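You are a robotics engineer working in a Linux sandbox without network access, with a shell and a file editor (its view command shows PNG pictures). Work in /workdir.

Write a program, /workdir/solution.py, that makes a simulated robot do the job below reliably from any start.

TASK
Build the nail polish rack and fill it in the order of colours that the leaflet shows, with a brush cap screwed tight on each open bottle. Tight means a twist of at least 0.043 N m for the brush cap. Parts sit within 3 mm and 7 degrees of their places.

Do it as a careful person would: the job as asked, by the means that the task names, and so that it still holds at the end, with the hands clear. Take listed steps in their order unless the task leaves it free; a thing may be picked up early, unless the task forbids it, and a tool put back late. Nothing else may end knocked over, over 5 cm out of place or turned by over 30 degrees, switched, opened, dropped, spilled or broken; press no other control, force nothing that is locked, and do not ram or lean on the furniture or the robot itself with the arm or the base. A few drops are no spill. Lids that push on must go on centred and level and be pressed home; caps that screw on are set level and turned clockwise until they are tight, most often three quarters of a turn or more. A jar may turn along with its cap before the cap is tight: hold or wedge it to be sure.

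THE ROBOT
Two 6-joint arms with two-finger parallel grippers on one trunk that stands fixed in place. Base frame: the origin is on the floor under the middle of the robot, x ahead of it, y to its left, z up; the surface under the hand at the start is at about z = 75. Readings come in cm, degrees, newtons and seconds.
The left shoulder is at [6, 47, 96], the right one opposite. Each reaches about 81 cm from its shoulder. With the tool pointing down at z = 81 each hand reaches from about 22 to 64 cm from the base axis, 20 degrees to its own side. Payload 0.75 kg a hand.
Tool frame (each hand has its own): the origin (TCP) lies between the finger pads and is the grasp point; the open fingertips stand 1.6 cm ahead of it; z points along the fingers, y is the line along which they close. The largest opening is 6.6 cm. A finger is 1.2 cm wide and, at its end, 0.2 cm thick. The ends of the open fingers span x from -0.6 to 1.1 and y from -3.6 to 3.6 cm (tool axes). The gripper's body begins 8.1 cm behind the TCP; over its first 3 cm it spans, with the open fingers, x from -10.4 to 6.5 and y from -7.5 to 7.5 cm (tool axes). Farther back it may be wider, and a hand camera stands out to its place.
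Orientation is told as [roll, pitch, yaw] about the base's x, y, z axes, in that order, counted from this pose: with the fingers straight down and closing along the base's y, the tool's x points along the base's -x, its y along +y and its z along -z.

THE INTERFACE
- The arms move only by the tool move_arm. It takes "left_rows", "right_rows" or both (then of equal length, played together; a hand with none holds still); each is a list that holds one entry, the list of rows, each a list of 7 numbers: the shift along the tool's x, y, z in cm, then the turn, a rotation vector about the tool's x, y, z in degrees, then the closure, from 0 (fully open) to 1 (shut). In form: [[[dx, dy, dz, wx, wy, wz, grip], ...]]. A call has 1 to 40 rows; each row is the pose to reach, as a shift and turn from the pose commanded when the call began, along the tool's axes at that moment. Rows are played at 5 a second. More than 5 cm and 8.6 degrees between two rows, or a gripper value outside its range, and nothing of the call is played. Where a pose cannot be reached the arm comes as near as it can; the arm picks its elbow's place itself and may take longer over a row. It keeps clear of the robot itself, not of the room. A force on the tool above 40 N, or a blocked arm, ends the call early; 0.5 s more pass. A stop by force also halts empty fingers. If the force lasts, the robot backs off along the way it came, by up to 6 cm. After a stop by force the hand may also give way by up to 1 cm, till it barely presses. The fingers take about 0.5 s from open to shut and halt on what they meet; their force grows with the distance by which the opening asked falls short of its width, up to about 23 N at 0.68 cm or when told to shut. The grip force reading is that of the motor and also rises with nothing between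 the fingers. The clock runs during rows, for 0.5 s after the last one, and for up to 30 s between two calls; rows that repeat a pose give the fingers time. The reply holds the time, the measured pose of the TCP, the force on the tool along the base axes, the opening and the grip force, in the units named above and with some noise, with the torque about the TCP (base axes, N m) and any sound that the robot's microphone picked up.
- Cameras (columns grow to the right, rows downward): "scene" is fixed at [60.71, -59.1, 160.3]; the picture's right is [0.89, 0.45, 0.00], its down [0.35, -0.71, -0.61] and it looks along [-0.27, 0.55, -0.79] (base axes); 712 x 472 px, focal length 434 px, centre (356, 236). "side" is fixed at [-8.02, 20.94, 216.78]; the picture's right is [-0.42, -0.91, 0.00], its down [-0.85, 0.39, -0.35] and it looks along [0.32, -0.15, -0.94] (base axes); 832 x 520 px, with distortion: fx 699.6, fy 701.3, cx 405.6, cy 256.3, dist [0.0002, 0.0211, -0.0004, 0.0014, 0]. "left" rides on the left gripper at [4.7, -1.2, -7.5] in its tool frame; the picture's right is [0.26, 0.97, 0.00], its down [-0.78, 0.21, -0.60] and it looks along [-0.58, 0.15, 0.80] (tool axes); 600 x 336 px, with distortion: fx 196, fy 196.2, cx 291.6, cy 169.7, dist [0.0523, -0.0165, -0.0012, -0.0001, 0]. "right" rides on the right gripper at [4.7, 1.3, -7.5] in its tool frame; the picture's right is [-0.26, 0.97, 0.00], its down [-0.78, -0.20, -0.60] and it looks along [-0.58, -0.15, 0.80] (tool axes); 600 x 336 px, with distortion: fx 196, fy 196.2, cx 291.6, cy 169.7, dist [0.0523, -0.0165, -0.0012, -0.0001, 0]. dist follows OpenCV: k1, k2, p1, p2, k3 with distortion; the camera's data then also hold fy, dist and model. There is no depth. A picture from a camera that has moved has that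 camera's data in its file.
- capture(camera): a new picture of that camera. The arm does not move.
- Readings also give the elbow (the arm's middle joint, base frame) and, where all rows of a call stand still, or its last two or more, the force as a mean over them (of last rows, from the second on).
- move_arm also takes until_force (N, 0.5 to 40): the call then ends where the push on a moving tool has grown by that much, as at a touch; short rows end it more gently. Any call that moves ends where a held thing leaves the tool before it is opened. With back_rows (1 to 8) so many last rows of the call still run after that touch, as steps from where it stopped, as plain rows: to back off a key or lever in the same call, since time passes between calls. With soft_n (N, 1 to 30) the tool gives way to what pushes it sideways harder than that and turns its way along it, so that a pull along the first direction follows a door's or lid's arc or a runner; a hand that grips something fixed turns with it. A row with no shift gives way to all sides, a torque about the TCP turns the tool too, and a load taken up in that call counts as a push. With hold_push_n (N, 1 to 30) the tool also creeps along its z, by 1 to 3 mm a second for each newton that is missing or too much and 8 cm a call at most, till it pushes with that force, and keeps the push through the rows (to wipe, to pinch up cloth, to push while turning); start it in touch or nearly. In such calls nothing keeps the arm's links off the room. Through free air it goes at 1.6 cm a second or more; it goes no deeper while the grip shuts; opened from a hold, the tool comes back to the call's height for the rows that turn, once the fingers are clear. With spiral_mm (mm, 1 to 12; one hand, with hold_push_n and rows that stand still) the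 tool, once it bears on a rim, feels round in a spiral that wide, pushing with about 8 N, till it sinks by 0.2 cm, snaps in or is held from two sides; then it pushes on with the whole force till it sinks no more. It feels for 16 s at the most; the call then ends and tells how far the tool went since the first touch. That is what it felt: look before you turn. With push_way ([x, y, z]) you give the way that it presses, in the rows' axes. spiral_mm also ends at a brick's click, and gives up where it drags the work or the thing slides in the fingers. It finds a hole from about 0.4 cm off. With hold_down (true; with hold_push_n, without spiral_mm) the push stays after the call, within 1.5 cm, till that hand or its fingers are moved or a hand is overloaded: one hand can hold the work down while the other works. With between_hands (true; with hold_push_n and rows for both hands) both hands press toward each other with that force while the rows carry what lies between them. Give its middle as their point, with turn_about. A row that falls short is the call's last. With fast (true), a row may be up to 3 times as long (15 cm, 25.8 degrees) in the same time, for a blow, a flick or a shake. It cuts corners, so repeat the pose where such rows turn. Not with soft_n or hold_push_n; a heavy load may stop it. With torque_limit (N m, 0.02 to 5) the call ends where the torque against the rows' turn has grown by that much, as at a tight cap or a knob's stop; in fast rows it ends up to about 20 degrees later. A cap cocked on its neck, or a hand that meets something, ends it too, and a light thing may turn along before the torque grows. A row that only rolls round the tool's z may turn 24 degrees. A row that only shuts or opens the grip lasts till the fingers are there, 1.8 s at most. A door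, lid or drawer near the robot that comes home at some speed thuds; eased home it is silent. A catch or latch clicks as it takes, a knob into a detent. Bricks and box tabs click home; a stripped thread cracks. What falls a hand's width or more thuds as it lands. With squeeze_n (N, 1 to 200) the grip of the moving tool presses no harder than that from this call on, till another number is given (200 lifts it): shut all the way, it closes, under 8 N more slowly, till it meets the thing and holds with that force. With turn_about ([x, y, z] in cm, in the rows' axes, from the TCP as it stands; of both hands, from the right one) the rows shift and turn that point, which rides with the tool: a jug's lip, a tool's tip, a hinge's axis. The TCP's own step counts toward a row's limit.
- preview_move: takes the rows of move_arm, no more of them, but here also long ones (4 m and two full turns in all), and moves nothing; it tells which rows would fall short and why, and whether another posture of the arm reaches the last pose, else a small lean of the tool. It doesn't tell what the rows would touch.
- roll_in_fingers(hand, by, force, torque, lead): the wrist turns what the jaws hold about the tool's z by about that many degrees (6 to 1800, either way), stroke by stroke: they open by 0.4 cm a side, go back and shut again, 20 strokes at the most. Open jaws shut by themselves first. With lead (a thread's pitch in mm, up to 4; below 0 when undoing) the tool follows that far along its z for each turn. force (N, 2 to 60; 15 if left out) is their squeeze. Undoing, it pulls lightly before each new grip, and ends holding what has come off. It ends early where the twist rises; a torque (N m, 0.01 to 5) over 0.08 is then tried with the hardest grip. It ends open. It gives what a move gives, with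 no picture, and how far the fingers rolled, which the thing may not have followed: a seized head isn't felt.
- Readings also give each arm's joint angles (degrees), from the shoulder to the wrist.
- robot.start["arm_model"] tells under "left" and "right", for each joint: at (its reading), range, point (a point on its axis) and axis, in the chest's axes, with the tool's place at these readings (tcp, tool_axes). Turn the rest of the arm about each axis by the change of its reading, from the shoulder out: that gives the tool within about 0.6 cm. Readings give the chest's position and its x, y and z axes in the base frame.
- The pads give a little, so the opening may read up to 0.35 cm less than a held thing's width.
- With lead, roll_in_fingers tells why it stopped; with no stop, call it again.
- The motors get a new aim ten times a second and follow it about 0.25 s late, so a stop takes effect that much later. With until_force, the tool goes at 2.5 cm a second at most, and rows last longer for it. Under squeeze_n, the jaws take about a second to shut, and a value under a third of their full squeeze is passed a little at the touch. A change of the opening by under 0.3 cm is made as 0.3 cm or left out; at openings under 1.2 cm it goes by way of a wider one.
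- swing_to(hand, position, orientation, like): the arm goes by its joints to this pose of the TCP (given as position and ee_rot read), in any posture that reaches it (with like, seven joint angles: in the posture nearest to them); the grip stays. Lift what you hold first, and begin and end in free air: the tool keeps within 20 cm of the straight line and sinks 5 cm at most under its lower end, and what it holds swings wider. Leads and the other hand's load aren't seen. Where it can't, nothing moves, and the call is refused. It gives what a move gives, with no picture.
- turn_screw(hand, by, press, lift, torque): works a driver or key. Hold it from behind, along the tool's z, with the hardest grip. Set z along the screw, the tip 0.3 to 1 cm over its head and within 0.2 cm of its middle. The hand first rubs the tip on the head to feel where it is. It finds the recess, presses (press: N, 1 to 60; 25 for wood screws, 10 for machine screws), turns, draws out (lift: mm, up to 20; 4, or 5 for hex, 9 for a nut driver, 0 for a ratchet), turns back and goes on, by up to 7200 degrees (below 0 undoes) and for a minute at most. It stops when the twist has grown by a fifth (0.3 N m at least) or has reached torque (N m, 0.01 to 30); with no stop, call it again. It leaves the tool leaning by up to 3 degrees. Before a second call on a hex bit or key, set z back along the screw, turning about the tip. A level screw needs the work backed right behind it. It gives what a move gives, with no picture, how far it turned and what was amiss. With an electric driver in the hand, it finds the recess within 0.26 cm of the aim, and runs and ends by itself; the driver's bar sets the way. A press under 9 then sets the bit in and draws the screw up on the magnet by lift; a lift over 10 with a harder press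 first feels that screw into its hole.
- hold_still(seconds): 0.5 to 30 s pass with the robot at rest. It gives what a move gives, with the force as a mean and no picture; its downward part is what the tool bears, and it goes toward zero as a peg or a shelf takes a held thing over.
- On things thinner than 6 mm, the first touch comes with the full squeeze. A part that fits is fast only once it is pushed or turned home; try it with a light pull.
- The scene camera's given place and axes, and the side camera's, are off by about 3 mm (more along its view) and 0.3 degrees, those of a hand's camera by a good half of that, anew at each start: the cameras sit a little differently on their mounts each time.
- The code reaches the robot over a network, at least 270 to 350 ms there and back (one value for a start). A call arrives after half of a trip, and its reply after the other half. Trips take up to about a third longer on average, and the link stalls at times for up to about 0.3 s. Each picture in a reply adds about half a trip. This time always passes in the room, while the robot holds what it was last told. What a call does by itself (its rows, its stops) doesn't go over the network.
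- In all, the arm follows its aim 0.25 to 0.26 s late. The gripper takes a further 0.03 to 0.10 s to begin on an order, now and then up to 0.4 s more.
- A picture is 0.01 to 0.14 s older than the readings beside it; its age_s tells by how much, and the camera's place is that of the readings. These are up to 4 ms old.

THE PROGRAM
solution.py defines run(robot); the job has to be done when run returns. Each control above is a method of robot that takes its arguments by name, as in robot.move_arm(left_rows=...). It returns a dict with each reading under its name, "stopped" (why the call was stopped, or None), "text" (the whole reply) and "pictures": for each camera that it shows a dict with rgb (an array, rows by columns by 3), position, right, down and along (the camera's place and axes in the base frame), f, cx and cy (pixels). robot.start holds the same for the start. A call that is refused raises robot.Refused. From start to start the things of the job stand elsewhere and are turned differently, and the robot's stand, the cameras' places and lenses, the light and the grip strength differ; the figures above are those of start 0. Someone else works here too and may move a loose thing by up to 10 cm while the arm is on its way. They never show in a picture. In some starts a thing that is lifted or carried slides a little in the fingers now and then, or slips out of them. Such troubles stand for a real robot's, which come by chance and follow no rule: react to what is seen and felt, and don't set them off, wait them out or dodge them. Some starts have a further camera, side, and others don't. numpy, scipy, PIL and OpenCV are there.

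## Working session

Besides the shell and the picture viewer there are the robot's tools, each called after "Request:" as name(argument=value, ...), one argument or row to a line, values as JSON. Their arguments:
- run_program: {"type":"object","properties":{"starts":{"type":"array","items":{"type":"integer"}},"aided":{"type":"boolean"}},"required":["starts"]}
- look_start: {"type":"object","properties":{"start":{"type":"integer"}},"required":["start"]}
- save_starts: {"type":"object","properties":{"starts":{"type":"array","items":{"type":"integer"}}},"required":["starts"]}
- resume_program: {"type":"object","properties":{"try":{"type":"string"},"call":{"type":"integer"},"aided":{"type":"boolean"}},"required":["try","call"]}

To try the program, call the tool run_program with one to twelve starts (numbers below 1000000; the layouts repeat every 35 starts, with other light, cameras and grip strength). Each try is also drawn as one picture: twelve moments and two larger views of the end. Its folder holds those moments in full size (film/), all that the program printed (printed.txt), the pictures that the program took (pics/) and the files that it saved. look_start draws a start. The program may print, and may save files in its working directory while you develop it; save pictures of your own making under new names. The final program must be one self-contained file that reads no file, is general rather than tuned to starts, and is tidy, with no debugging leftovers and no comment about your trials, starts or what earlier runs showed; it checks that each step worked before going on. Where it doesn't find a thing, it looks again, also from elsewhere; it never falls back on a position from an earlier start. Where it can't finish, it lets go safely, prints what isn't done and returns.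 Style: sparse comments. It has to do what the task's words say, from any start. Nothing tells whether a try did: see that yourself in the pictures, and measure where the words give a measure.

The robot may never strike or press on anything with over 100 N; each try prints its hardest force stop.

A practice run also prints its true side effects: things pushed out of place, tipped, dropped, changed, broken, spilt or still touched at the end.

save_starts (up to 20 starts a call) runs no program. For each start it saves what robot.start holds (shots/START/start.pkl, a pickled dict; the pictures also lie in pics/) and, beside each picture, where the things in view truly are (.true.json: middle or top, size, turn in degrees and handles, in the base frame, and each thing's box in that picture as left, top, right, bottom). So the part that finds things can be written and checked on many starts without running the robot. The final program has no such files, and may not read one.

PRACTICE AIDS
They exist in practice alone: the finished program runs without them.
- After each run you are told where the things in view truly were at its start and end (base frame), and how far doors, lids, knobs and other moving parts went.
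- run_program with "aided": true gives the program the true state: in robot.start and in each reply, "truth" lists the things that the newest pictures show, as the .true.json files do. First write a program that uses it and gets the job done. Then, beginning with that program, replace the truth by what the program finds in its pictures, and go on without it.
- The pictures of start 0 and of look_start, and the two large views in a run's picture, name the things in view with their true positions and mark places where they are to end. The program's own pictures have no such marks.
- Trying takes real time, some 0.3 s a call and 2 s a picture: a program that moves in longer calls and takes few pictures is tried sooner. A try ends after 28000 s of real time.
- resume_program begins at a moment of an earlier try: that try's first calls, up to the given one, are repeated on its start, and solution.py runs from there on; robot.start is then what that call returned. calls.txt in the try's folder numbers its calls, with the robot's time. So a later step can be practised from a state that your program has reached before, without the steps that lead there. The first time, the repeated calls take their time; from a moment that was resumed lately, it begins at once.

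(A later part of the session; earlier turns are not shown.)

```bash
cd /workdir; cat parts/j_handle.py; cat parts/g_world.py
```

```text
# ---------------------------------------------------------------- taking things and putting them down

PECKS = 0.15 * np.array([(0, 0), (0, 0), (1, 0), (-1, 0), (0, 1), (0, -1)])


def confirm(world, thing, views, spread):
    """Look for a thing where it should be, then around there. Answers as World.track does."""
    found = world.track(thing, views)
    if found is False:
        before = world.known.P.copy()
        thing.doubt(spread)
        found = bool(world.track(thing, views, 0.08))
        if not found:
            world.known.P[:] = before
    return found


def check_on(world, thing, arms, spread=(0.6, 0.6, 0.2, 3, 3, 12)):
    """New pictures that have to show a thing, unless it is out of sight."""
    views = world.look(*arms, but=thing)
    if confirm(world, thing, views, spread) is False:
        raise Lost(thing)
    return views


def descend(world, arm, thing, grasp, width, opening):
    """Go down by sight till the thing is between the fingers. Gives the tool's miss in its own axes."""
    def tool(height):
        return backed(thing.T @ grasp, height)

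    world.park(arm.other)
    arm.open_to(opening)
    world.go(arm, tool(5.5))
    was = thing.T
    for height, step in ((2.0, 0.8), (0, 0.5)):
        thing.doubt((0.05, 0.05, 0.02, 0.3, 0.3, 1))
        check_on(world, thing, [arm])
        if max(np.divide(gap(was @ grasp, thing.T @ grasp), (1.0, 12))) > 1:
            raise Lost(thing, 'has moved')
        if height and norm(arm.miss(tool(5.5))) > 0.5:
            arm.line(tool(5.0))
        if not height and opening - width < 1:
            arm.line(tool(1.2))
            arm.trim(tool(1.2), 0.07)
        arm.line(tool(height), step)
    arm.trim(tool(0), 0.14, tries=3)
    log('at grasp', arm.miss(tool(0)), state(arm))  #dbg
    return untwist(inv(arm.T) @ thing.T @ grasp)


def pinch(world, arm, thing, grasp, width, opening):
    miss = descend(world, arm, thing, grasp, width, opening)
    if norm(miss[:3]) > 0.6 or not arm.shut_on(width):
        log('missed', miss, width, arm.width)  #dbg
        arm.release(opening)
        arm.line(backed(arm.T, 5))
        thing.doubt((0.2, 0.2, 0.03, 0.1, 0.1, 2))
        raise Lost(thing, 'is not between the fingers')
    return miss


def take(world, thing, leg):
    arm, grasps, k = leg.arm, leg.start.grasps, leg.k
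    miss = pinch(world, arm, thing, grasps.T[k], grasps.width[k], leg.start.opening(k)[1])
    thing.put(twist(miss * (1, 0, 1, 0, 1, 0)) @ inv(grasps.T[k]), (0.12, 0.03, 0.12, 1.2, 2.5, 4 if grasps.round[k] else 1.2), arm)
    arm.held, thing.place, thing.mirages = thing, None, []
    arm.line(shift(0, 0, 1.6) @ arm.T, 0.5)
    arm.line(backed(arm.T, 2.5))
    check_hold(world, arm, world.look(arm))
    log('in hand', untwist(thing.local @ grasps.T[k]), thing.spread_from(arm, (0, 0, 0)), arm.width)  #dbg


def fetch(world, thing, leg):
    """Move a thing into the open with a light, rough grasp. How it comes to lie there has to be seen."""
    arm, grasps, k = leg.arm, leg.start.grasps, leg.k
    opening = leg.start.opening(k)[1]
    descend(world, arm, thing, grasps.T[k], grasps.width[k], opening)
    arm.shut_on(grasps.width[k], 10)
    log('rough', grasps.width[k], arm.width)  #dbg
    thing.hand_over(arm)
    arm.held, arm.held_width = thing, 0.6 * (arm.width > 0.6)
    tool = leg.end.goal.T @ inv(thing.local)
    arm.line(backed(arm.T, 4), 0.5)
    world.go(arm, backed(tool, 3), 0.6)
    arm.line(shift(0, 0, 0.1) @ tool, 0.4)
    let_go(arm, None, min(max(opening, arm.width + 2), OPEN))
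    if not seek(world, thing, 6):
        raise Lost(thing)


def check_hold(world, arm, views):
    """See how the hand holds its thing now."""
    arm.held.doubt((0.03, 0.005, 0.03, 0.1, 0.6, 0.1))
    return confirm(world, arm.held, views, (0.4, 0.02, 0.4, 1, 10, 1))


def let_go(arm, holder, opening):
    thing, arm.held = arm.held, None
    thing.hand_over(holder)
    arm.release(opening)
    arm.line(backed(arm.T, 5), 0.6)
    thing.doubt((0.1, 0.1, 0.1, 1.5, 1.5, 1))


class Setter:
    """A hand that sets its thing into a place by sight and by touch, watched by the other hand where it is tight."""

    def __init__(self, world, leg):
        self.world, self.leg, self.place = world, leg, leg.end.goal
        self.arm, self.thing, self.eyes = leg.arm, leg.arm.held, [leg.arm]
        self.top, self.lead = max(self.place.mouths, default=0), self.place.lead

    def tool(self, height, aside=(0, 0)):
        return shift(aside[0], aside[1], height) @ self.place.T @ inv(self.thing.local)

    def offset(self):
        return self.place.offset(self.thing, self.lead)

    def call_other(self):
        called = self.world.turn_to(self.arm.other, self.thing, [eye.view for eye in self.eyes])
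        self.eyes = [self.arm, self.arm.other] if called else [self.arm]
        return called

    def observe(self, tries=1):
        """Look at the thing and its place, from so many sides at the most. True if the thing showed."""
        world, holder = self.world, self.place.holder
        for attempt in range(tries if self.place.mouths else 1):
            if attempt and not self.call_other():
                break
            if self.thing.kind == 'side' and holder.kind == 'base':
                views = check_on(world, holder, self.eyes, (0.6, 0.6, 0, 0, 0, 4))
            else:
                views = world.look(*self.eyes)
            if holder and holder.kind == 'bottle':
                world.track(holder, views)
            if check_hold(world, self.arm, views):
                return True
        return False

    def check_room(self):
        """A thing that has slid in the fingers calls for another pose of the hand."""
        if max(np.divide(gap(inv(self.thing.local), self.leg.end.grasps.T[self.leg.k]), (0.5, 8))) > 1:
            self.leg = ends_for_held(self.world, self.arm, [self.place])[0]
            log('slid', self.leg.cost)  #dbg
            if self.leg.cost == np.inf:
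                raise Failed(f'the {self.thing} has slid in the fingers')

    def press(self, to, aside, force, sway=0.0):
        before = self.offset()[2]
        self.arm.press(self.tool(to, aside), apply(self.thing.T, self.lead), force, sway, sway * self.place.twirl)
        log('press', to, force, sway, self.offset(), state(self.arm))  #dbg
        return before - self.offset()[2]

    def is_past(self, mouth):
        return self.offset()[2] < mouth - min(0.4, mouth / 2)

    def peck(self, mouth, aside):
        self.arm.trim(self.tool(mouth + 0.3, aside), 0.08, apply(self.thing.local, self.lead), weights=(1, 1, 0.3))
        log('near', self.offset())  #dbg
        self.press(mouth - 0.5, aside, 0, self.place.sway)
        return self.is_past(mouth)

    def enter(self, mouth, aside):
        """Lead the thing past one rim. True if it went in."""
        self.lead = self.place.lead + (self.top - mouth) * UP
        self.arm.line(self.tool(mouth + 0.3, aside), 0.4)
        if mouth < self.top:
            self.observe()
            log('brush', self.place.offset(self.thing), self.offset())  #dbg
            return norm(self.place.offset(self.thing)[:2]) < 0.6 and any(self.peck(mouth, aside + 0.8 * more) for more in PECKS)
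        self.peck(mouth, aside)
        for force in (1.5, 2.5):
            if not self.is_past(mouth):
                self.press(self.offset()[2] - 0.2, aside, force, 0.2)
        return self.is_past(mouth)

    def sink(self):
        tight = bool(self.place.mouths)
        force = 1.0 * tight
        while self.offset()[2] > 0.05 and force < (6 if tight else 3):
            sway = 0.15 * (tight and force > 1 and self.offset()[2] > 0.2)
            if self.press(max(self.offset()[2] - 0.4, -0.15), self.offset(), force, sway) < 0.1:
                force += 2
        self.arm.line(self.arm.T, free=False)

    def is_in(self):
        if self.place.mouths:
            return self.place.rise(self.thing) < self.place.slack and self.place.holds(self.thing)
        return self.offset()[2] < self.place.slack

    def run(self):
        world, arm, thing, place = self.world, self.arm, self.thing, self.place
        self.check_room()
        world.go(arm, self.tool(self.top + 3))
        self.observe()
        for attempt, aside in enumerate(PECKS[:4 if thing.kind == 'bottle' else None] @ place.T[:2, :2].T):
            self.check_room()
            arm.line(self.tool(self.top + 0.9), 0.5)
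            if place.mouths and (len(self.eyes) == 1 and (thing.kind != 'bottle' or attempt) or attempt == 2):
                self.call_other()
            if not self.observe(3) and place.mouths:
                raise Failed(f'the {thing} cannot be made out in the fingers')
            log('hover', place.offset(thing), thing.spread_from(place.holder or arm, place.lead))  #dbg
            if all(self.enter(mouth, aside) for mouth in place.mouths):
                self.sink()
            thing.doubt((0.05, 0.01, 0.05, 0.5, 2, 0.5))
            self.observe(1 if thing.kind == 'cap' else 3)
            log('sunk', place.offset(thing), gap(thing.T, place.T)[1], place.rise(thing))  #dbg
            if self.is_in():
                return self.finish()
            arm.line(self.tool(self.top + 0.5, self.offset()), 0.3)
        arm.line(self.tool(self.top + 3))
        raise Lost(place.holder, f'does not take the {thing}') if place.final else Failed(f'the {thing} does not come to rest')

    def finish(self):
        thing, place = self.thing, self.place
        let_go(self.arm, place.holder, self.leg.end.opening(self.leg.k)[1])
        thing.place = place if place.final else None
        found = confirm(self.world, thing, self.world.look(*self.eyes, but=thing), (0.6, 0.6, 0.3, 5, 5, 12))
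        # A black cap may not show among the others; the fingers will feel for it.
        if found is False and not (thing.kind == 'cap' and place.final):
            raise Lost(thing)
        if place.final and not place.holds(thing):
            raise Lost(thing, 'does not sit right')


# ---------------------------------------------------------------- the room, and ways through it

ROOM = np.array([solid((15, 140), both(120), (TABLE - 20, TABLE)), solid((-40, 17.8), both(61), (70, 83.2)),
                 *(rod(6.5, (83, 100), *shoulder[:2]) for shoulder in SHOULDER.values())])
PARKED = {'left': np.array([8.0, -20, 115, 0, 80, 0]), 'right': np.array([-8.0, -20, 115, 0, 80, 0])}


def limb(a, b, radius):
    return pose(frame(b - a, UP + 0.01 * EY), a), np.array([rod(radius, (-radius, norm(b - a) + radius))])


def forearm_skin(arm, q):
    elbow, wrist = links(q)[2][2:4]
    middle = elbow + np.linspace(0, 1, 7)[:, None] * (wrist - elbow)
    return apply(arm.mount, (middle[:, None] + 3.5 * np.vstack([np.eye(3), -np.eye(3)])).reshape(-1, 3))


def arm_skin(arm, q, tool_points):
    return np.vstack([apply(arm.pose_of(q), tool_points), forearm_skin(arm, q)])


def joint_room(q):
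    """Degrees left to the nearest limit."""
    return -np.inf if q is None else min((q - JOINT_LOW).min(), (JOINT_HIGH - q).min())


class World:
    def __init__(self, robot):
        self.robot, self.known = robot, Filter()
        self.arms = {name: Arm(robot, self.known, name) for name in SHOULDER}
        self.things, self.unseen, self.kept_free = [], [], []
        self.middle, self.edge = None, 0.0
        left, right = self.arms.values()
        left.other, right.other = right, left

    def add(self, kind, shape, T, spread, colour=None):
        self.things.append(Thing(self.known, kind, shape, T, spread, colour))
        return self.things[-1]

    def expect(self, kind, shape, near, colour=None):
        """Add a thing that is yet to be found."""
        thing = self.add(kind, shape, NOWHERE, ROUGHLY, colour)
        thing.last_seen = near
        return thing

    def all(self, kind):
        return [t for t in self.things if t.kind == kind]

    def loose(self):
        return [t for t in self.things if t.kind in ('side', 'tier', 'bottle', 'cap') and not t.place and not t.missing]

    def nearest_first(self, point):
        return sorted(self.arms.values(), key=lambda arm: norm(point - SHOULDER[arm.name]))

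    def body_of(self, arm, stance=None, width=None):
        stance = stance or arm.stance
        shoulder, _, elbow, wrist = apply(arm.mount, links(stance.q)[2][:4])
        return [(arm.pose_at(stance), gripper_solids(arm.width if width is None else width)),
                limb(shoulder, elbow, 4.5), limb(elbow, wrist, 3.5)]

    def obstacles(self, arm=None, without=()):
        placed = [(pose(), ROOM)] + self.unseen + [(t.T, t.shape.solids) for t in self.things if t not in without]
        return Solids(placed + (self.body_of(arm.other) if arm else []))

    def scenery(self, arms, thing):
        bodies = [part for arm in arms for part in self.body_of(arm)]
        caps = [(t.T, t.shape.solids[np.equal(t.shape.paints, 2)]) for t in self.things if t.shape.paints and t is not thing]
        platform = pose(), np.array([solid((-40, self.edge), both(61), (70, 83.2))])
        return Scenery([(t.T, t.shape.solids) for t in self.things] + bodies, bodies + caps + [platform])

    def blockers(self, view, thing=None):
        fresh = view.arm is None or view.stance is view.arm.stance
        return self.scenery([arm for arm in self.arms.values() if fresh and arm is not view.arm], thing)

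    def raised(self, arm, q, height, back=0.0):
        T = arm.pose_of(q)
        home = unit((SHOULDER[arm.name] - T[:3, 3]) * (1, 1, 0))
        for inward in (0, 0.15, 0.4, 0.8, 1.5):
            found = arm.solve(shift(height * UP + (height * inward + back) * home) @ T)
            if joint_room(found) > -4:
                return found
        return q - np.array([0, 1.2 * height, 0, 0, 0, 0])

    def route(self, arm, goal):
        """Joint angles to go through so that the arm and what it holds stay clear of everything, or None."""
        solids = self.obstacles(arm, [arm.held])
        points = gripper_skin(arm.width)[::2]
        if arm.held:
            points = np.vstack([points, apply(arm.held.local, arm.held.shape.skin)])

        def room(q):
            skin = arm_skin(arm, q, points)
            over_table = (arm.pose_of(q)[0, 3] - self.edge) / 2 if arm.held else 3.0
            return min(solids.distance(skin, 3.0).min(), over_table)

        ends = [(arm.pose_of(q)[:3, 3], min(room(q), 2.5) - 0.25) for q in (arm.q, goal)]

        def shortfall(a, b):
            far, turned = gap(forward(a), forward(b))
            worst = 0.0
            for s in np.linspace(0, 1, int(max(far / 1.5, turned / 8, np.abs(b - a).max() / 8)) + 3)[1:]:
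                q = a + (b - a) * s
                at = arm.pose_of(q)[:3, 3]
                worst = max(worst, min(2.5, *(least + 0.25 * norm(at - p) for p, least in ends)) - room(q))
            return worst

        low, high = sorted(p[2] for p, _ in ends)
        best = (np.inf, None)
        levels = (low + 3, high + 3, high + 6, high + 10, high + 15, high + 22, high + 30)
        for back, level in [(0, None), *itertools.product((0, 8, 16), levels)]:
            stops = [arm.q, goal]
            if level is not None:
                stops[1:1] = [self.raised(arm, q, max(level - p[2], 0), back) for q, (p, _) in zip(stops, ends)]
            worst = max(shortfall(a, b) for a, b in zip(stops, stops[1:]))
            if worst < best[0]:
                best = (worst, stops[1:])
            if worst == 0:
                break
        return best[1] if best[0] < 1.5 else None

    def go(self, arm, goal, speed=1.0):
        q = goal if goal.ndim == 1 else arm.solve(goal)
        if joint_room(q) < -5:
            raise Failed('a pose is out of reach')
        if np.abs(q - arm.q).max() < 0.3:
            return
        other = arm.other
        stops = self.route(arm, q) if self.apart(arm, q) > 3 else None
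        if stops is None and not self.parked(other):
            self.park(other)
        stops = stops or self.route(arm, q)
        if stops is None:
            raise Failed('there is no free way')
        if arm.sweep(stops, speed)['stopped']:
            raise Failed('the arm was stopped on its way')

    def apart(self, arm, q):
        """How far the arm would be from the other one."""
        return Solids(self.body_of(arm.other)).distance(arm_skin(arm, q, gripper_skin(arm.width)), 8).min()

    def parked(self, arm):
        return np.abs(arm.q - PARKED[arm.name]).max() < 6

    def park(self, arm):
        if not self.parked(arm):
            stops = self.route(arm, PARKED[arm.name])
            if stops is None or arm.sweep(stops)['stopped']:
                raise Failed('an arm cannot be drawn back')

    def open_up(self, arm):
        """Open the fingers wide, once they are clear of everything."""
        if arm.grip > 0:
            if self.obstacles(arm).distance(apply(arm.T, gripper_skin(OPEN))).min() < 1.5:
                self.go(arm, self.raised(arm, arm.q, 8))
            arm.open_to(OPEN)

    def viewpoint(self, arm, solids, target, distance, direction, roll, room=3.0):
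        """Joint angles that put the arm's camera at a distance and direction from a point, or None."""
        ray = -unit(np.asarray(direction, float))
        away = unit((target - SHOULDER[arm.name]) * (1, 1, 0))
        aim = frame(np.array([-0.4, -0.14 * np.sign(arm.eye[1, 3]), 1]), -EX)
        R = frame(ray, away + 0.3 * UP) @ rz(roll) @ aim.T
        q = arm.solve(pose(R, target - distance * ray - R @ arm.eye[:3, 3]))
        if joint_room(q) < 0 or solids.distance(arm_skin(arm, q, gripper_skin(arm.width)), room + 1).min() < room:
            return None
        return q

    def vantage(self, arm, thing, also=()):
        """Joint angles from which the arm's camera best pins a thing down, together with other views."""
        solids, view = self.obstacles(arm, [arm.held]), copy.copy(arm.view)
        blockers, view.arm, T = self.scenery([arm.other], thing), None, thing.T
        points = thing.shape.skin[::len(thing.shape.skin) // 20]
        moves = np.vstack([adjoint(shift(-p))[:3] for p in points])

        def information(view):
            sight = Sight(view, thing.shape.edges[::2], inv(view.T) @ T, blockers)
            if sight.count < 8:
                return np.zeros((6, 6))
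            J = sight.lay(np.zeros(6))[2]
            H = J.T @ (J * sight.share[:, None]) * min(1, 12 / sight.count)
            depth = np.r_[unit(inv(sight.seen)[:3, 3] - points.mean(0)), 0, 0, 0]
            return H - np.outer(H @ depth, H @ depth) / (depth @ H @ depth + 1)

        known = np.diag([4, 4, 4, 0.02, 0.02, 0.02]) + sum(information(other) for other in also)

        def cost(q):
            view.given = arm.pose_of(q) @ arm.eye
            return np.log(dots(moves @ np.linalg.inv(known + information(view)), moves).mean()) + np.abs(q - arm.q).max() / 400

        def is_new(q):
            return all(other.arm is not arm or norm((arm.pose_of(q) @ arm.eye - other.T)[:3, 3]) > 9 for other in also)

        found = [(cost(arm.q) - 0.3, arm.q)] if self.apart(arm, arm.q) > 4 and is_new(arm.q) else []
        for distance, around, up in itertools.product((15, 20, 26), range(0, 360, 30), (8, 22, 38, 55)):
            direction = heading(around + 2 * up) + np.tan(up * RAD) * UP
            for roll in (0, 60, -60, 120, -120, 180):
                q = self.viewpoint(arm, solids, thing.middle, distance, direction, roll)
                if q is not None and self.apart(arm, q) > 4 and is_new(q):
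                    found.append((cost(q), q))
                    break
        return [q for _, q in sorted(found, key=lambda f: f[0])]

    def turn_to(self, arm, thing, also=()):
        """Bring the arm's camera to see a thing, without making the other arm move."""
        for q in self.vantage(arm, thing, also)[:5]:
            stops = [] if q is arm.q else self.route(arm, q)
            if stops is not None:
                return not stops or not arm.sweep(stops)['stopped']
        return False

    def find_fingers(self, arm, view):
        """Refine where the camera sits on the hand."""
        match = fit(self.known, arm, finger_edges(), [View.unmasked(view)])
        if match and match.support > 0.6:
            believe(self.known, match)
            view.mask_fingers()

    def track(self, thing, views, margin=0.0):
        """Refine a thing's pose. True if it was found, False if it is not there, None if it is out of sight."""
        match = fit(self.known, thing, thing.shape.edges, views, self.blockers, thing.likeness)
        if match is None or match.total < 12:
            return None
        found = bool(match.support > thing.least_support + margin and match.surprise < 45)
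        log('     ', str(thing), 'b%.1f n%d s%.2f x%.0f' % (match.blur, match.total, match.support, match.surprise), '' if found else 'NO')  #dbg
        snap(self, thing, match, found)  #dbg
        if found:
            believe(self.known, match)
        return found

    def settle(self, thing, guesses, spread, views, least=None):
        """Try a thing at several poses and keep the one that fits best. True if any does."""
        tried = []
        for T in guesses:
            thing.put(T, spread)
            match = fit(self.known, thing, thing.shape.edges, views, self.blockers, thing.likeness)
            if match and match.total > 12:
                tried.append((match.merit, T, match))
        _, T, match = max(tried, key=lambda t: t[0], default=(0, thing.T, None))
        thing.put(T, spread)
        log('     settle', str(thing), np.array([t[0] for t in tried]))  #dbg
        if match is None or match.support < (least or thing.least_support):
            return False
        believe(self.known, match)
        return True

    def fixed_views(self):
        names = [name for name in self.robot.start['pictures'] if name not in self.arms]
        return [View(self.robot.capture(camera=name)['pictures'][name]) for name in names]

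    def look(self, *arms, but=None):
        """New pictures, in which the trays and the rack show where the cameras are."""
        views = [arm.look() for arm in arms]
        for mark in self.all('base') + self.all('tray') + [t for t in self.all('side') + self.all('tier') if t.place]:
            if mark is not but:
                self.track(mark, views, max(0.6 - mark.least_support, 0))
        return views
```

```bash
cd /workdir; cat parts/b_shapes.py parts/d_palette.py parts/e_vision.py
```

```text
# ---------------------------------------------------------------- shapes

TABLE, TRAY_TOP, TRAY_HALF = 75.0, 75.6, (15.0, 14.0)
SLOT_X, SLOT_Y, BASE_TOP = 8.2, (-3.85, 6.25), 0.75
ROW_PITCH, ROW_RISE, POCKET_PITCH = 4.7, 2.6, 4.8
SIDE_STEP, TAB_HALF, TAB_HEIGHT, SIDE_FOOT, TONGUE_HALF = 0.4, 0.8, 1.4, -3.4, 5.0
POCKET_DEPTH = 1.2
BODY_HALF, BODY_HEIGHT, BODY_CORNER = 1.35, 3.55, 0.35
NECK_RADIUS, BORE_RADIUS, NECK_TOP = 0.6, 0.35, 4.8
CAP_RADIUS, CAP_TOP_RADIUS, CAP_LENGTH, BRUSH_TIP, CAP_SEAT = 0.9, 0.78, 3.4, -2.4, 3.7
BRIGHTER, DARKER, EITHER = 1, -1, 2
ALL_ROUND, SQUARE = range(0, 360, 15), (0, 90, 180, 270)


class Shape:
    """Solids (middle, half size, radius of the upright corners) and points along the edges that show."""

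    def __init__(self, solids, edges, paints=()):
        self.solids, self.edges, self.paints = np.array(solids, float), np.vstack(edges), paints
        self.skin = np.vstack([skin_of(s) for s in self.solids])


def solid(x, y, z, corner=0.0):
    return [*np.mean([x, y, z], 1), *np.ptp([x, y, z], axis=1) / 2, corner]


def rod(radius, z, x=0.0, y=0.0):
    return solid((x - radius, x + radius), (y - radius, y + radius), z, radius)


def skin_of(s, step=0.7):
    """Points all over the surface of a solid."""
    step = max(step, s[3:6].max() / 10)
    grid = np.stack(np.meshgrid(*[np.linspace(-1, 1, 2 + int(2 * h / step)) for h in s[3:6]]), -1).reshape(-1, 3)
    points = grid[np.abs(grid).max(1) > 0.999] * s[3:6]
    core = np.clip(points[:, :2], s[6] - s[3:5], s[3:5] - s[6])
    out = points[:, :2] - core
    points[:, :2] = core + unit(out) * np.minimum(np.linalg.norm(out, axis=1, keepdims=True), s[6])
    return points + s[:3]


def edge(a, b, face, other, step, radius=0.0, crease=0, outline=EITHER, paint=0):
    """Points along an edge between two faces. crease and outline tell how the inner side compares
    with the outer one when both faces show, or only one; paint is the kind of colour inside."""
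    a, b = np.array(a, float), np.array(b, float)
    length = norm(b - a)
    trim = min(0.12, length / 4)
    count = max(1, round((length - 2 * trim) / step))
    share = (trim + (np.arange(count) + 0.5) / count * (length - 2 * trim)) / length
    rows = np.empty((count, 16))
    rows[:, :3] = a + share[:, None] * (b - a)
    rows[:, 3:] = [*unit(b - a), *face, *other, 0, crease, outline, paint]
    rows[:, 12] = np.interp(share, (0, 1), np.broadcast_to(radius, 2))
    return rows


def rim(x, y, z, step, facing=1, hole=False, **looks):
    """The four edges of a level rectangle."""
    corners = [(x[0], y[0], z), (x[1], y[0], z), (x[1], y[1], z), (x[0], y[1], z)]
    walls = np.array([-EY, EX, EY, -EX]) * (-1 if hole else 1)
    return np.vstack([edge(corners[i], corners[(i + 1) % 4], facing * UP, walls[i], step, **looks) for i in range(4)])


def uprights(x, y, z, step, **looks):
    return np.vstack([edge((x * i, y * j, z[0]), (x * i, y * j, z[1]), EX * i, EY * j, step, **looks)
                      for i in (-1, 1) for j in (-1, 1)])


def ring(radius, z, count, facing=1, hole=False, **looks):
    rows = []
    for a in np.arange(count) * 360 / count:
        out, along = heading(a), heading(a + 90) * 0.01
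        at = out * radius + z * UP
        rows.append(edge(at - along, at + along, facing * UP, -out if hole else out, 1, **looks))
    return np.vstack(rows)


def hole(x, y, z, step):
    return rim(x, y, z, step, hole=True, crease=BRIGHTER, outline=BRIGHTER)


def both(h):
    return -h, h


def base_shape():
    x, y = both(10), both(8.8)
    slots = [hole((s - 0.33, s + 0.33), SLOT_Y, BASE_TOP, 0.35) for s in both(SLOT_X)]
    return Shape([solid(x, y, both(BASE_TOP))],
                 slots + [rim(x, y, BASE_TOP, 0.6, crease=BRIGHTER), rim(x, y, -BASE_TOP, 0.9, -1, outline=DARKER)])


def tray_shape(fittings):
    x, y = both(TRAY_HALF[0]), both(TRAY_HALF[1])
    return Shape([solid(x, y, (-0.6, 0)), *fittings],
                 [rim(x, y, 0, 0.7, outline=DARKER), rim(x, y, -0.6, 0.7, -1, outline=DARKER)])


def tier_shape():
    x, y = both(9.4), both(2.1)
    pockets = [hole((c - 1.4, c + 1.4), both(1.4), 0.8, 0.35) for c in (-POCKET_PITCH, 0, POCKET_PITCH)]
    holes = [hole((c - 0.35, c + 0.35), both(0.85), 0.8, 0.3) for c in both(SLOT_X)]
    return Shape([solid(x, y, both(0.8))],
                 pockets + holes + [rim(x, y, 0.8, 0.5, crease=BRIGHTER), rim(x, y, -0.8, 0.9, -1)])


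def side_shape():
    x, end = both(0.3), 1.5 * ROW_PITCH
    solids = [solid(x, both(TONGUE_HALF), (-4.4, SIDE_FOOT))]
    path = [(-TONGUE_HALF, -4.4), (-TONGUE_HALF, SIDE_FOOT), (-end, SIDE_FOOT)]
    for row in (-1, 0, 1):
        y, z = row * ROW_PITCH, SIDE_STEP + row * ROW_RISE
        solids += [solid(x, (y - ROW_PITCH / 2, y + ROW_PITCH / 2), (SIDE_FOOT, z)),
                   solid(x, (y - TAB_HALF, y + TAB_HALF), (z, z + TAB_HEIGHT))]
        path += [(y - ROW_PITCH / 2, z), (y - TAB_HALF, z), (y - TAB_HALF, z + TAB_HEIGHT),
                 (y + TAB_HALF, z + TAB_HEIGHT), (y + TAB_HALF, z), (y + ROW_PITCH / 2, z)]
    path += [(end, SIDE_FOOT), (TONGUE_HALF, SIDE_FOOT), (TONGUE_HALF, -4.4)]
    edges = []
    for a, b in zip(path, path[1:] + path[:1]):
        out = unit(np.array([0, a[1] - b[1], b[0] - a[0]]))
        edges += [edge((0.3 * s, *a), (0.3 * s, *b), out, s * EX, 0.35, crease=EITHER) for s in (-1, 1)]
    return Shape(solids, edges)


def cap_parts(z):
    top, looks = z + CAP_LENGTH, dict(outline=DARKER, paint=2)
    wall = uprights(0, 0, (z, top), 0.16, radius=(CAP_RADIUS, CAP_TOP_RADIUS), **looks)
    return [rod(CAP_RADIUS, (z, top))], [wall, ring(CAP_TOP_RADIUS, top, 18, **looks), ring(CAP_RADIUS, z, 18, -1, **looks)]


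def cap_shape():
    solids, edges = cap_parts(0)
    brush = uprights(0, 0, (BRUSH_TIP, BRUSH_TIP + 1), 0.13, radius=(0.12, 0.18), outline=DARKER)
    return Shape(solids + [rod(0.17, (BRUSH_TIP, 0))], edges + [brush], (2, 0))


def bottle_shape(capped):
    core = BODY_HALF - BODY_CORNER
    solids = [solid(both(BODY_HALF), both(BODY_HALF), (0, BODY_HEIGHT), BODY_CORNER)]
    edges = [uprights(core, core, (0.25, BODY_HEIGHT - 0.2), 0.2, radius=BODY_CORNER, paint=1)]
    for (z, r, facing), a in itertools.product(((0.2, 0.2, -1), (BODY_HEIGHT - 0.12, 0.12, 1)), SQUARE):
        middle, along = heading(a) * (BODY_HALF - r) + z * UP, heading(a + 90) * core
        edges.append(edge(middle - along, middle + along, facing * UP, heading(a), 0.2, radius=r, paint=1))
    if capped:
        more, others = cap_parts(CAP_SEAT)
        return Shape(solids + more, edges + others, (1, 2))
    edges += [ring(BORE_RADIUS, NECK_TOP, 12, hole=True, crease=BRIGHTER, outline=BRIGHTER), ring(NECK_RADIUS, NECK_TOP, 16),
              uprights(0, 0, (BODY_HEIGHT + 0.25, NECK_TOP), 0.2, radius=NECK_RADIUS)]
    return Shape(solids + [rod(NECK_RADIUS, (BODY_HEIGHT, NECK_TOP))], edges, (1, 0))


def leaflet_shape():
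    x, y = both(21), (0, 30)
    solids = [solid(x, y, (-0.6, -0.1)), solid(both(16), y, (-13, -0.1))]
    return Shape(solids, [rim(x, y, 0, 0.8, crease=EITHER), rim(*MAP, 0, 0.3, crease=DARKER)])


def dryer_shape():
    x, y, corner = 9.5, 10.7, 4.5
    edges = [uprights(x - corner, y - corner, (1.5, 6.5), 0.5, radius=corner)]
    for a, (half, other) in zip(SQUARE, ((x, y), (y, x)) * 2):
        for z, radius, facing in ((1.2, 1.2, -1), (6.2, 2.8, 1)):
            middle, along = heading(a) * (half - radius) + z * UP, heading(a + 90) * (other - corner)
            edges.append(edge(middle - along, middle + along, facing * UP, heading(a), 0.5, radius=radius))
    return Shape([solid(both(x), both(y), (0, 7.4), corner), solid(both(x - 0.9), both(y - 0.9), (7.4, 9.3), corner)], edges)


MAP, MAP_MIDDLE, MAP_PITCH = ((6.5, 14.15), (1.6, 8.35)), np.array([10.32, 5.4, 0]), np.array([1.83, 1.8, 0])
BASE, TIER, SIDE, CAP = base_shape(), tier_shape(), side_shape(), cap_shape()
LEAFLET, DRYER = leaflet_shape(), dryer_shape()
BOTTLE = {capped: bottle_shape(capped) for capped in (False, True)}
HOLDERS = [(x, -11.4) for x in both(7.6)]
STANDS = [(11.45, y, 2.7) for y in (-10.5, -3.5, 3.5, 10.5)]
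TRAY = {'left': tray_shape([solid((x - 5.8, x + 5.8), (y + 0.35 * s, y + s), (0, 1.1)) for x, y in HOLDERS for s in (-1, 1)]),
        'right': tray_shape([rod(1.25, (0, z), x, y) for x, y, z in STANDS])}


# ---------------------------------------------------------------- colours

# Each colour as a share of the table's, and between which brightnesses it shows.
TINTS = {'red': (1, 0.25, 0.24, 0.26, 1.05), 'orange': (1, 0.53, 0.14, 0.33, 1.25), 'yellow': (1, 0.87, 0.18, 0.33, 1.3),
         'green': (0.47, 1, 0.47, 0.2, 1.0), 'teal': (0.36, 0.9, 1, 0.28, 1.25), 'blue': (0.29, 0.44, 1, 0.22, 1.1),
         'purple': (0.69, 0.39, 1, 0.19, 0.95), 'pink': (1, 0.62, 0.86, 0.34, 1.3), 'brown': (1, 0.67, 0.53, 0.13, 0.66),
         'black': (0.8, 0.84, 1, 0.08, 0.42), 'white': (0.8, 0.86, 1, 0.55, 1.7),
         'table': (1, 1, 1, 0.42, 1.3), 'tray': (1, 0.8, 0.65, 0.42, 0.98), 'wood': (1, 0.93, 0.82, 0.5, 1.3)}
WARMER = {'black': 2.0, 'brown': 1.6, 'tray': 0.4}
BLUR = {'brown': (0.9, 1.2, 1), 'tray': (0.7, 1, 1)}
GLOSSES = (0, 1), (0.006, 0.6), (0.015, 0.4), (0.03, 0.25), (0.06, 0.15), (0.1, 0.08)
TONE = {name: k for k, name in enumerate(TINTS)}
PAINTS, GROUND = list(TINTS)[:9], [TONE['table'], TONE['tray'], TONE['wood']]
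TONE_LOW, TONE_CELL, TONE_CELLS = np.array([-1.3, -1.3, -2.6]), np.array([0.04, 0.04, 0.1]), (74, 80, 34)


def tone_cell(shares):
    """Cell of a colour in the space of two hues and brightness."""
    r, g, b = np.moveaxis(np.log(shares + 0.08), -1, 0)
    cell = ((np.stack([r - g, g - b, (r + g + b) / 3], -1) - TONE_LOW) / TONE_CELL).astype(np.int32)
    return np.ravel_multi_index(np.moveaxis(cell, -1, 0), TONE_CELLS, mode='clip').astype(np.int32)


def palette():
    """For each cell, how likely it is each of the colours, in shade, gloss and warm reflected light."""
    table = []
    for name, (*tint, dim, bright) in TINTS.items():
        count = np.zeros(np.prod(TONE_CELLS), np.float32)
        light = np.geomspace(dim, bright, 40)[:, None]
        shade = np.interp(light, (dim, bright), (1, 0.1))
        for (gloss, weight), warmth in itertools.product(GLOSSES if name in PAINTS else ((0, 3),), np.linspace(0, 1, 6)):
            warm = 1 - warmth * WARMER.get(name, 1) * np.array([0, 0.1, 0.22]) * shade
            mirrored = gloss * (np.array([0.7, 0.8, 1]) + warmth * shade * (0.4, 0.2, -0.15))
            np.add.at(count, tone_cell(((light * tint * warm) ** 2.2 + mirrored) ** (1 / 2.2)), weight)
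        blur = BLUR.get(name, (1.5, 2, 1) if name in PAINTS else (1.1, 1.1, 1))
        table.append(gaussian_filter(count.reshape(TONE_CELLS), blur).ravel())
    table = np.array(table).T
    return table / (table.sum(1, keepdims=True) + 0.002)


PALETTE = palette()


@functools.cache
def verdicts(colour):
    """How much each cell speaks for the neck or brush, the body of this colour, and the cap."""
    worth = np.zeros((3, len(TINTS)), np.float32)
    worth[:, GROUND] = -1
    worth[0, [TONE['white'], TONE['black']]] = 1, 0.3
    worth[2, [TONE['black'], TONE['brown'], TONE['white']]] = 1, 0.4, 0.1
    if colour:
        worth[1, [TONE['white'], TONE['black'], TONE[colour]]] = -0.1, -0.15, 1
        worth[[0, 2], TONE[colour]] = -0.2
    return worth @ PALETTE.T


# ---------------------------------------------------------------- pictures and edges

class View:
    """A picture with its camera. The place of a hand's camera follows from the filter."""

    def __init__(self, picture, arm=None):
        self.rgb = np.ascontiguousarray(picture['rgb'][..., :3], np.uint8)
        self.height, self.width = self.rgb.shape[:2]
        self.focal = np.array([picture['f'], picture.get('fy', picture['f'])])
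        self.centre = np.array([picture['cx'], picture['cy']]) - 0.5
        self.lens = np.array(picture.get('dist', np.zeros(5)), float)
        self.given = pose(frame(picture['along'], picture['right']), picture['position'])
        self.arm, self.cache = arm, {}
        self.clear = np.ones((self.height, self.width), bool)
        if arm:
            self.stance, self.opening = arm.stance, arm.width
            self.mask_fingers()

    def mask_fingers(self):
        covered = np.zeros((self.height, self.width), np.uint8)
        eye = inv(self.arm.eye @ twist(self.arm.known.x[self.arm.eye_part]))
        for front, back in zip(FINGER, FINGER[1:]):
            corners = np.array([(c[i], c[j], c[0]) for c in (front, back) for i in (1, 2) for j in (3, 4)])
            for half in np.split(both_fingers(corners, self.opening), 2):
                hull = cv2.convexHull(np.round(self.pixels(apply(eye, half))).astype(np.int32))
                cv2.fillConvexPoly(covered, hull, 1)
        self.clear = cv2.dilate(covered, np.ones((5, 5), np.uint8)) == 0

    def unmasked(self):
        twin = copy.copy(self)
        twin.clear, twin.cache = np.ones_like(self.clear), {}
        return twin

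    @property
    def T(self):
        if self.arm is None:
            return self.given
        return self.arm.pose_at(self.stance) @ self.arm.eye @ twist(self.arm.known.x[self.arm.eye_part])

    def jacobian(self):
        if self.arm is None:
            return 0
        return self.arm.jacobian(self.stance) + self.arm.known.own(self.arm.eye_part, self.T)

    def slack(self):
        """Spread of the camera's pose that the filter does not keep."""
        if self.arm is None:
            return np.array([0.3, 0.3, 0.5, 0.3, 0.3, 0.3])
        return np.repeat([0.018, 0.035], 3) if self.stance is self.arm.stance else WANDER

    def kept(self, name, make):
        if name not in self.cache:
            self.cache[name] = make()
        return self.cache[name]

    @property
    def image(self):
        return self.kept('image', lambda: cv2.GaussianBlur(self.rgb.astype(np.float32), (0, 0), 0.6))

    @property
    def tones(self):
        return self.kept('tones', lambda: tone_cell(self.image / self.arm.white))

    def spots(self, points):
        """Rows and columns of points, their distances, and which of them show."""
        seen = apply(inv(self.T), points)
        uv, far = self.pixels(seen), np.sqrt(dots(seen, seen))
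        u, v = (np.clip(uv[..., k] + 0.5, 0, size - 1).astype(int) for k, size in enumerate((self.width, self.height)))
        return (v, u), far, self.shows(uv) & (seen[..., 2] > 0.5 * far)

    def pixels(self, seen):
        z = np.maximum(seen[..., 2], 0.3)
        x, y = seen[..., 0] / z, seen[..., 1] / z
        k1, k2, p1, p2, k3 = self.lens
        r2 = np.minimum(x * x + y * y, 3.6)
        gain = 1 + r2 * (k1 + r2 * (k2 + r2 * k3))
        return np.stack([x * gain + 2 * p1 * x * y + p2 * (r2 + 2 * x * x),
                         y * gain + 2 * p2 * x * y + p1 * (r2 + 2 * y * y)], -1) * self.focal + self.centre

    def project(self, points):
        return self.pixels(apply(inv(self.T), points))

    def sample(self, image, uv):
        flat_uv = uv.astype(np.float32).reshape(-1, uv.shape[-2], 2)
        found = cv2.remap(image, flat_uv, None, cv2.INTER_LINEAR, borderMode=cv2.BORDER_REPLICATE)
        return found.reshape(uv.shape[:-1] + image.shape[2:])

    def shows(self, uv):
        u, v = (np.clip(uv[..., k] + 0.5, 0, size - 1).astype(int) for k, size in enumerate((self.width, self.height)))
        return (u > 1) & (u < self.width - 2) & (v > 1) & (v < self.height - 2) & self.clear[v, u]

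    def slopes(self):
        def make():
            light = cv2.GaussianBlur(np.log(self.rgb.mean(2, dtype=np.float32) + 15), (0, 0), 1.6)
            return np.dstack(np.gradient(light)[::-1]) * self.clear[..., None]
        return self.kept('slopes', make)


class Sight:
    """The edges of a shape that one view should show, with the shape at the pose seen (in the camera's axes)."""

    def __init__(self, view, edges, seen, blockers=None):
        self.view, self.seen = view, seen
        eye = inv(seen)[:3, 3]
        ray = unit(edges[:, :3] - eye)
        face, other = -dots(edges[:, 6:9], ray), -dots(edges[:, 9:12], ray)
        outline = (face * other < 0) | (face == other)
        crease = ~outline & (face > 0.05) & (other > 0) & (edges[:, 13] != 0)
        out = unit(cross(edges[:, 3:6], ray))
        out *= np.sign(dots(out, edges[:, 9:12] + edges[:, 6:9] * np.where(outline, 1, -1)[:, None]))[:, None]
        points = edges[:, :3] + edges[:, 12:13] * out
        inside = apply(seen, points)
        uv = view.pixels(inside)
        stretch = np.linalg.norm(view.pixels(apply(seen, points + 0.1 * edges[:, 3:6])) - uv, axis=1)
        keep = (outline | crease) & (inside[:, 2] > 1.5) & view.shows(uv) & (np.abs(dots(edges[:, 3:6], ray)) < 0.97)
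        keep &= np.hypot(inside[:, 0], inside[:, 1]) < 1.8 * inside[:, 2]
        if blockers is not None and keep.any():
            T = view.T @ seen
            keep[keep] = ~blockers.spoil(view.T[:3, 3], apply(T, points[keep]), edges[keep, 14] == DARKER)
        self.points, self.along, self.out = points[keep], edges[keep, 3:6], out[keep]
        self.sense = np.where(outline, edges[:, 14], edges[:, 13])[keep]
        self.paint = edges[keep, 15].astype(int)
        self.share = np.clip(stretch[keep], 0.15, 1)
        self.count = len(self.points)

    def lay(self, error):
        """Pixels, outward normals and how a change of pose moves each point along its normal."""
        seen = self.seen @ twist(error)
        uv = self.view.pixels(apply(seen, self.points))
        along = unit(self.view.pixels(apply(seen, self.points + 0.02 * self.along)) - uv)
        normal = along[:, ::-1] * (1, -1)
        scale = dots(self.view.pixels(apply(seen, self.points + 0.02 * self.out)) - uv, normal) / 0.02
        J = np.abs(scale)[:, None] * np.hstack([self.out, cross(self.points, self.out) * RAD])
        return uv, normal * np.sign(scale)[:, None], J

    def scores(self, errors, most=70):
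        """Rough fit of many guesses at once."""
        k = np.unique(np.linspace(0, self.count - 1, most).astype(int))
        normal = self.lay(np.zeros(6))[1][k]
        moved = self.points[k] + errors[:, None, :3] + cross(errors[:, None, 3:] * RAD, self.points[k])
        uv = self.view.pixels(apply(self.seen, moved))
        rise = dots(self.view.sample(self.view.slopes(), uv), normal)
        rise = np.where(self.sense[k] == EITHER, np.abs(rise), -rise * self.sense[k])
        return (np.clip(rise / 0.05, -0.3, 1) * self.view.shows(uv)).mean(1) * self.share.sum()

    def measure(self, error, reach, likeness=None):
        """Offset (pixels) of the nearest fitting edge from each point, its weight, and the Jacobian."""
        view = self.view
        uv, normal, J = self.lay(error)
        steps = np.arange(-reach - 2, reach + 2.01, 0.5)
        line = uv[:, None] + steps[:, None] * normal[:, None]
        aside = (normal[:, ::-1] * (0.8, -0.8))[:, None]
        colours = (view.sample(view.image, line + aside) + view.sample(view.image, line - aside)) / 2
        change = colours[:, 3:-1] - colours[:, 1:-3]
        size = np.sqrt(dots(change, change))
        darker = -change.sum(2) * self.sense[:, None] > 0
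        strength = size * (darker | (self.sense[:, None] == EITHER)) / (colours[:, 2:-2].sum(2) / 3 + 25)
        strength *= view.shows(line[:, 2:-2])
        if self.paint.any():
            like = likeness(colours / view.arm.white, self.paint)
            like = np.pad(like, ((0, 0), (2, 2)), 'edge')
            inner, outer = np.maximum(like[:, :-8], like[:, 2:-6]), np.minimum(like[:, 8:], like[:, 6:-2])
            drop = np.clip((inner - outer) * 2.5, 0.05, 1) * np.clip(inner * 2, 0.05, 1)
            strength = np.where(self.paint[:, None] > 0, np.minimum(strength * 2, 0.25) * drop, strength)
        steps = steps[2:-2]
        peak = (size[:, 1:-1] >= size[:, :-2]) & (size[:, 1:-1] > size[:, 2:])
        merit = peak * np.minimum(strength[:, 1:-1], 0.2) * np.exp(-(steps[1:-1] / reach) ** 2)
        i, k = np.arange(self.count), merit.argmax(1) + 1
        a, b, c = size[i, k - 1], size[i, k], size[i, k + 1]
        offset = steps[k] + np.clip(0.25 * (a - c) / np.minimum(a - 2 * b + c, -1e-6), -0.25, 0.25)
        weight = (merit[i, k - 1] > 0) * np.clip((strength[i, k] - 0.02) / 0.06, 0, 1)
        close_up = np.maximum(np.linalg.norm(J[:, :3], axis=1) / 20, 1)
        return offset / close_up, weight * self.share, J / close_up[:, None]


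class Match:
    """Fit of one shape to several views at once. prior is the covariance of its pose errors in all views."""

    def __init__(self, sights, prior, likeness=None):
        self.sights, self.prior, self.likeness = sights, prior, likeness
        self.stiff = np.linalg.inv(prior)
        self.total = sum(s.share.sum() for s in sights)
        self.blur = max(np.sqrt(dots(J @ prior[6 * i:6 * i + 6, 6 * i:6 * i + 6], J).mean())
                        for i, J in enumerate(s.lay(np.zeros(6))[2] for s in sights))
        self.error, self.information, self.support, self.merit = None, None, 0.0, -np.inf

    def guesses(self, count=3):
        random = np.random.default_rng(1)
        root = np.linalg.cholesky(self.prior)
        tries = random.standard_normal((int(np.clip(12 * self.blur ** 2, 150, 1500)), len(root))) * 1.2
        for width in (0.45, 0.25, 0.12, 0):
            errors = tries @ root.T
            score = sum(s.scores(errors[:, 6 * i:6 * i + 6]) for i, s in enumerate(self.sights))
            best = tries[np.argsort(0.002 * self.total * dots(tries, tries) - score)[:10]]
            tries = np.vstack([best, np.repeat(best, 25, 0) + width * random.standard_normal((250, len(root)))])
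        picked = []
        for guess in best:
            if all(norm(guess - other) > 0.6 for other in picked):
                picked.append(guess)
        return [root @ guess for guess in picked[:count]]

    def refine(self, error, reaches):
        size = len(error)
        for reach in reaches:
            found = [s.measure(error[6 * i:6 * i + 6], reach, self.likeness) for i, s in enumerate(self.sights)]
            step, information, pull = np.zeros(size), np.zeros((size, size)), np.zeros(size)
            for scale in np.geomspace(reach * 0.7, max(0.6, reach * 0.25), 3):
                for i, (offset, weight, J) in enumerate(found):
                    k = slice(6 * i, 6 * i + 6)
                    w = weight / (1 + ((offset - J @ step[k]) / scale) ** 2) ** 2 / 0.5 ** 2
                    information[k, k], pull[k] = J.T @ (w[:, None] * J), J.T @ (w * offset)
                step = np.linalg.solve(information + self.stiff, pull - self.stiff @ error)
            error = error + step
        hits = sum((np.minimum(2 * weight, s.share) * (np.abs(offset - J @ step[6 * i:6 * i + 6]) < 0.9)).sum()
                   for i, (s, (offset, weight, J)) in enumerate(zip(self.sights, found)))
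        surprise = error @ self.stiff @ error
        merit = hits / self.total - 0.002 * surprise
        if merit > self.merit:
            self.error, self.information, self.merit = error, information, merit
            self.support, self.surprise = hits / self.total, surprise

    def run(self):
        self.refine(np.zeros(len(self.prior)), (np.clip(round(2 * self.blur), 3, 7), 3, 2))
        if self.blur > 2.2 and self.merit < 0.9:
            for guess in self.guesses():
                self.refine(guess, (4, 3, 2))
        return self


def fit(known, frame_of, edges, views, blockers=None, likeness=None, floor=(0.008, 0.08)):
    """Match the edges of something with a pose and a Jacobian; None where too little of it is in view."""
    T, J = frame_of.T, frame_of.jacobian()
    sights = [Sight(v, edges, inv(v.T) @ T, blockers and blockers(v, frame_of)) for v in views]
    sights = [s for s in sights if s.count >= 8]
    if not sights:
        return None
    B = np.vstack([adjoint(inv(T)) @ (J - s.view.jacobian()) for s in sights])
    prior = B @ known.P @ B.T
    for i, s in enumerate(sights):
        A = adjoint(inv(s.seen)) * s.view.slack()
        prior[6 * i:6 * i + 6, 6 * i:6 * i + 6] += A @ A.T + np.diag(np.repeat(floor, 3) ** 2)
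    match = Match(sights, prior, likeness).run()
    match.B, match.frame_of = B, frame_of
    return match


def believe(known, match):
    """Take a match into the filter."""
    gain = known.P @ match.B.T @ match.stiff
    wanted = [s.seen @ twist(e) for s, e in zip(match.sights, match.error.reshape(-1, 6))]
    known.x += gain @ match.error
    if np.abs(match.error).max() > 1:
        left = np.concatenate([untwist(inv(match.frame_of.T) @ s.view.T @ w) for s, w in zip(match.sights, wanted)])
        known.x += gain @ (left - match.error + match.B @ gain @ match.error)
    known.P -= gain @ (match.prior - np.linalg.inv(match.information + match.stiff)) @ gain.T
    known.P[:] = (known.P + known.P.T) / 2
```

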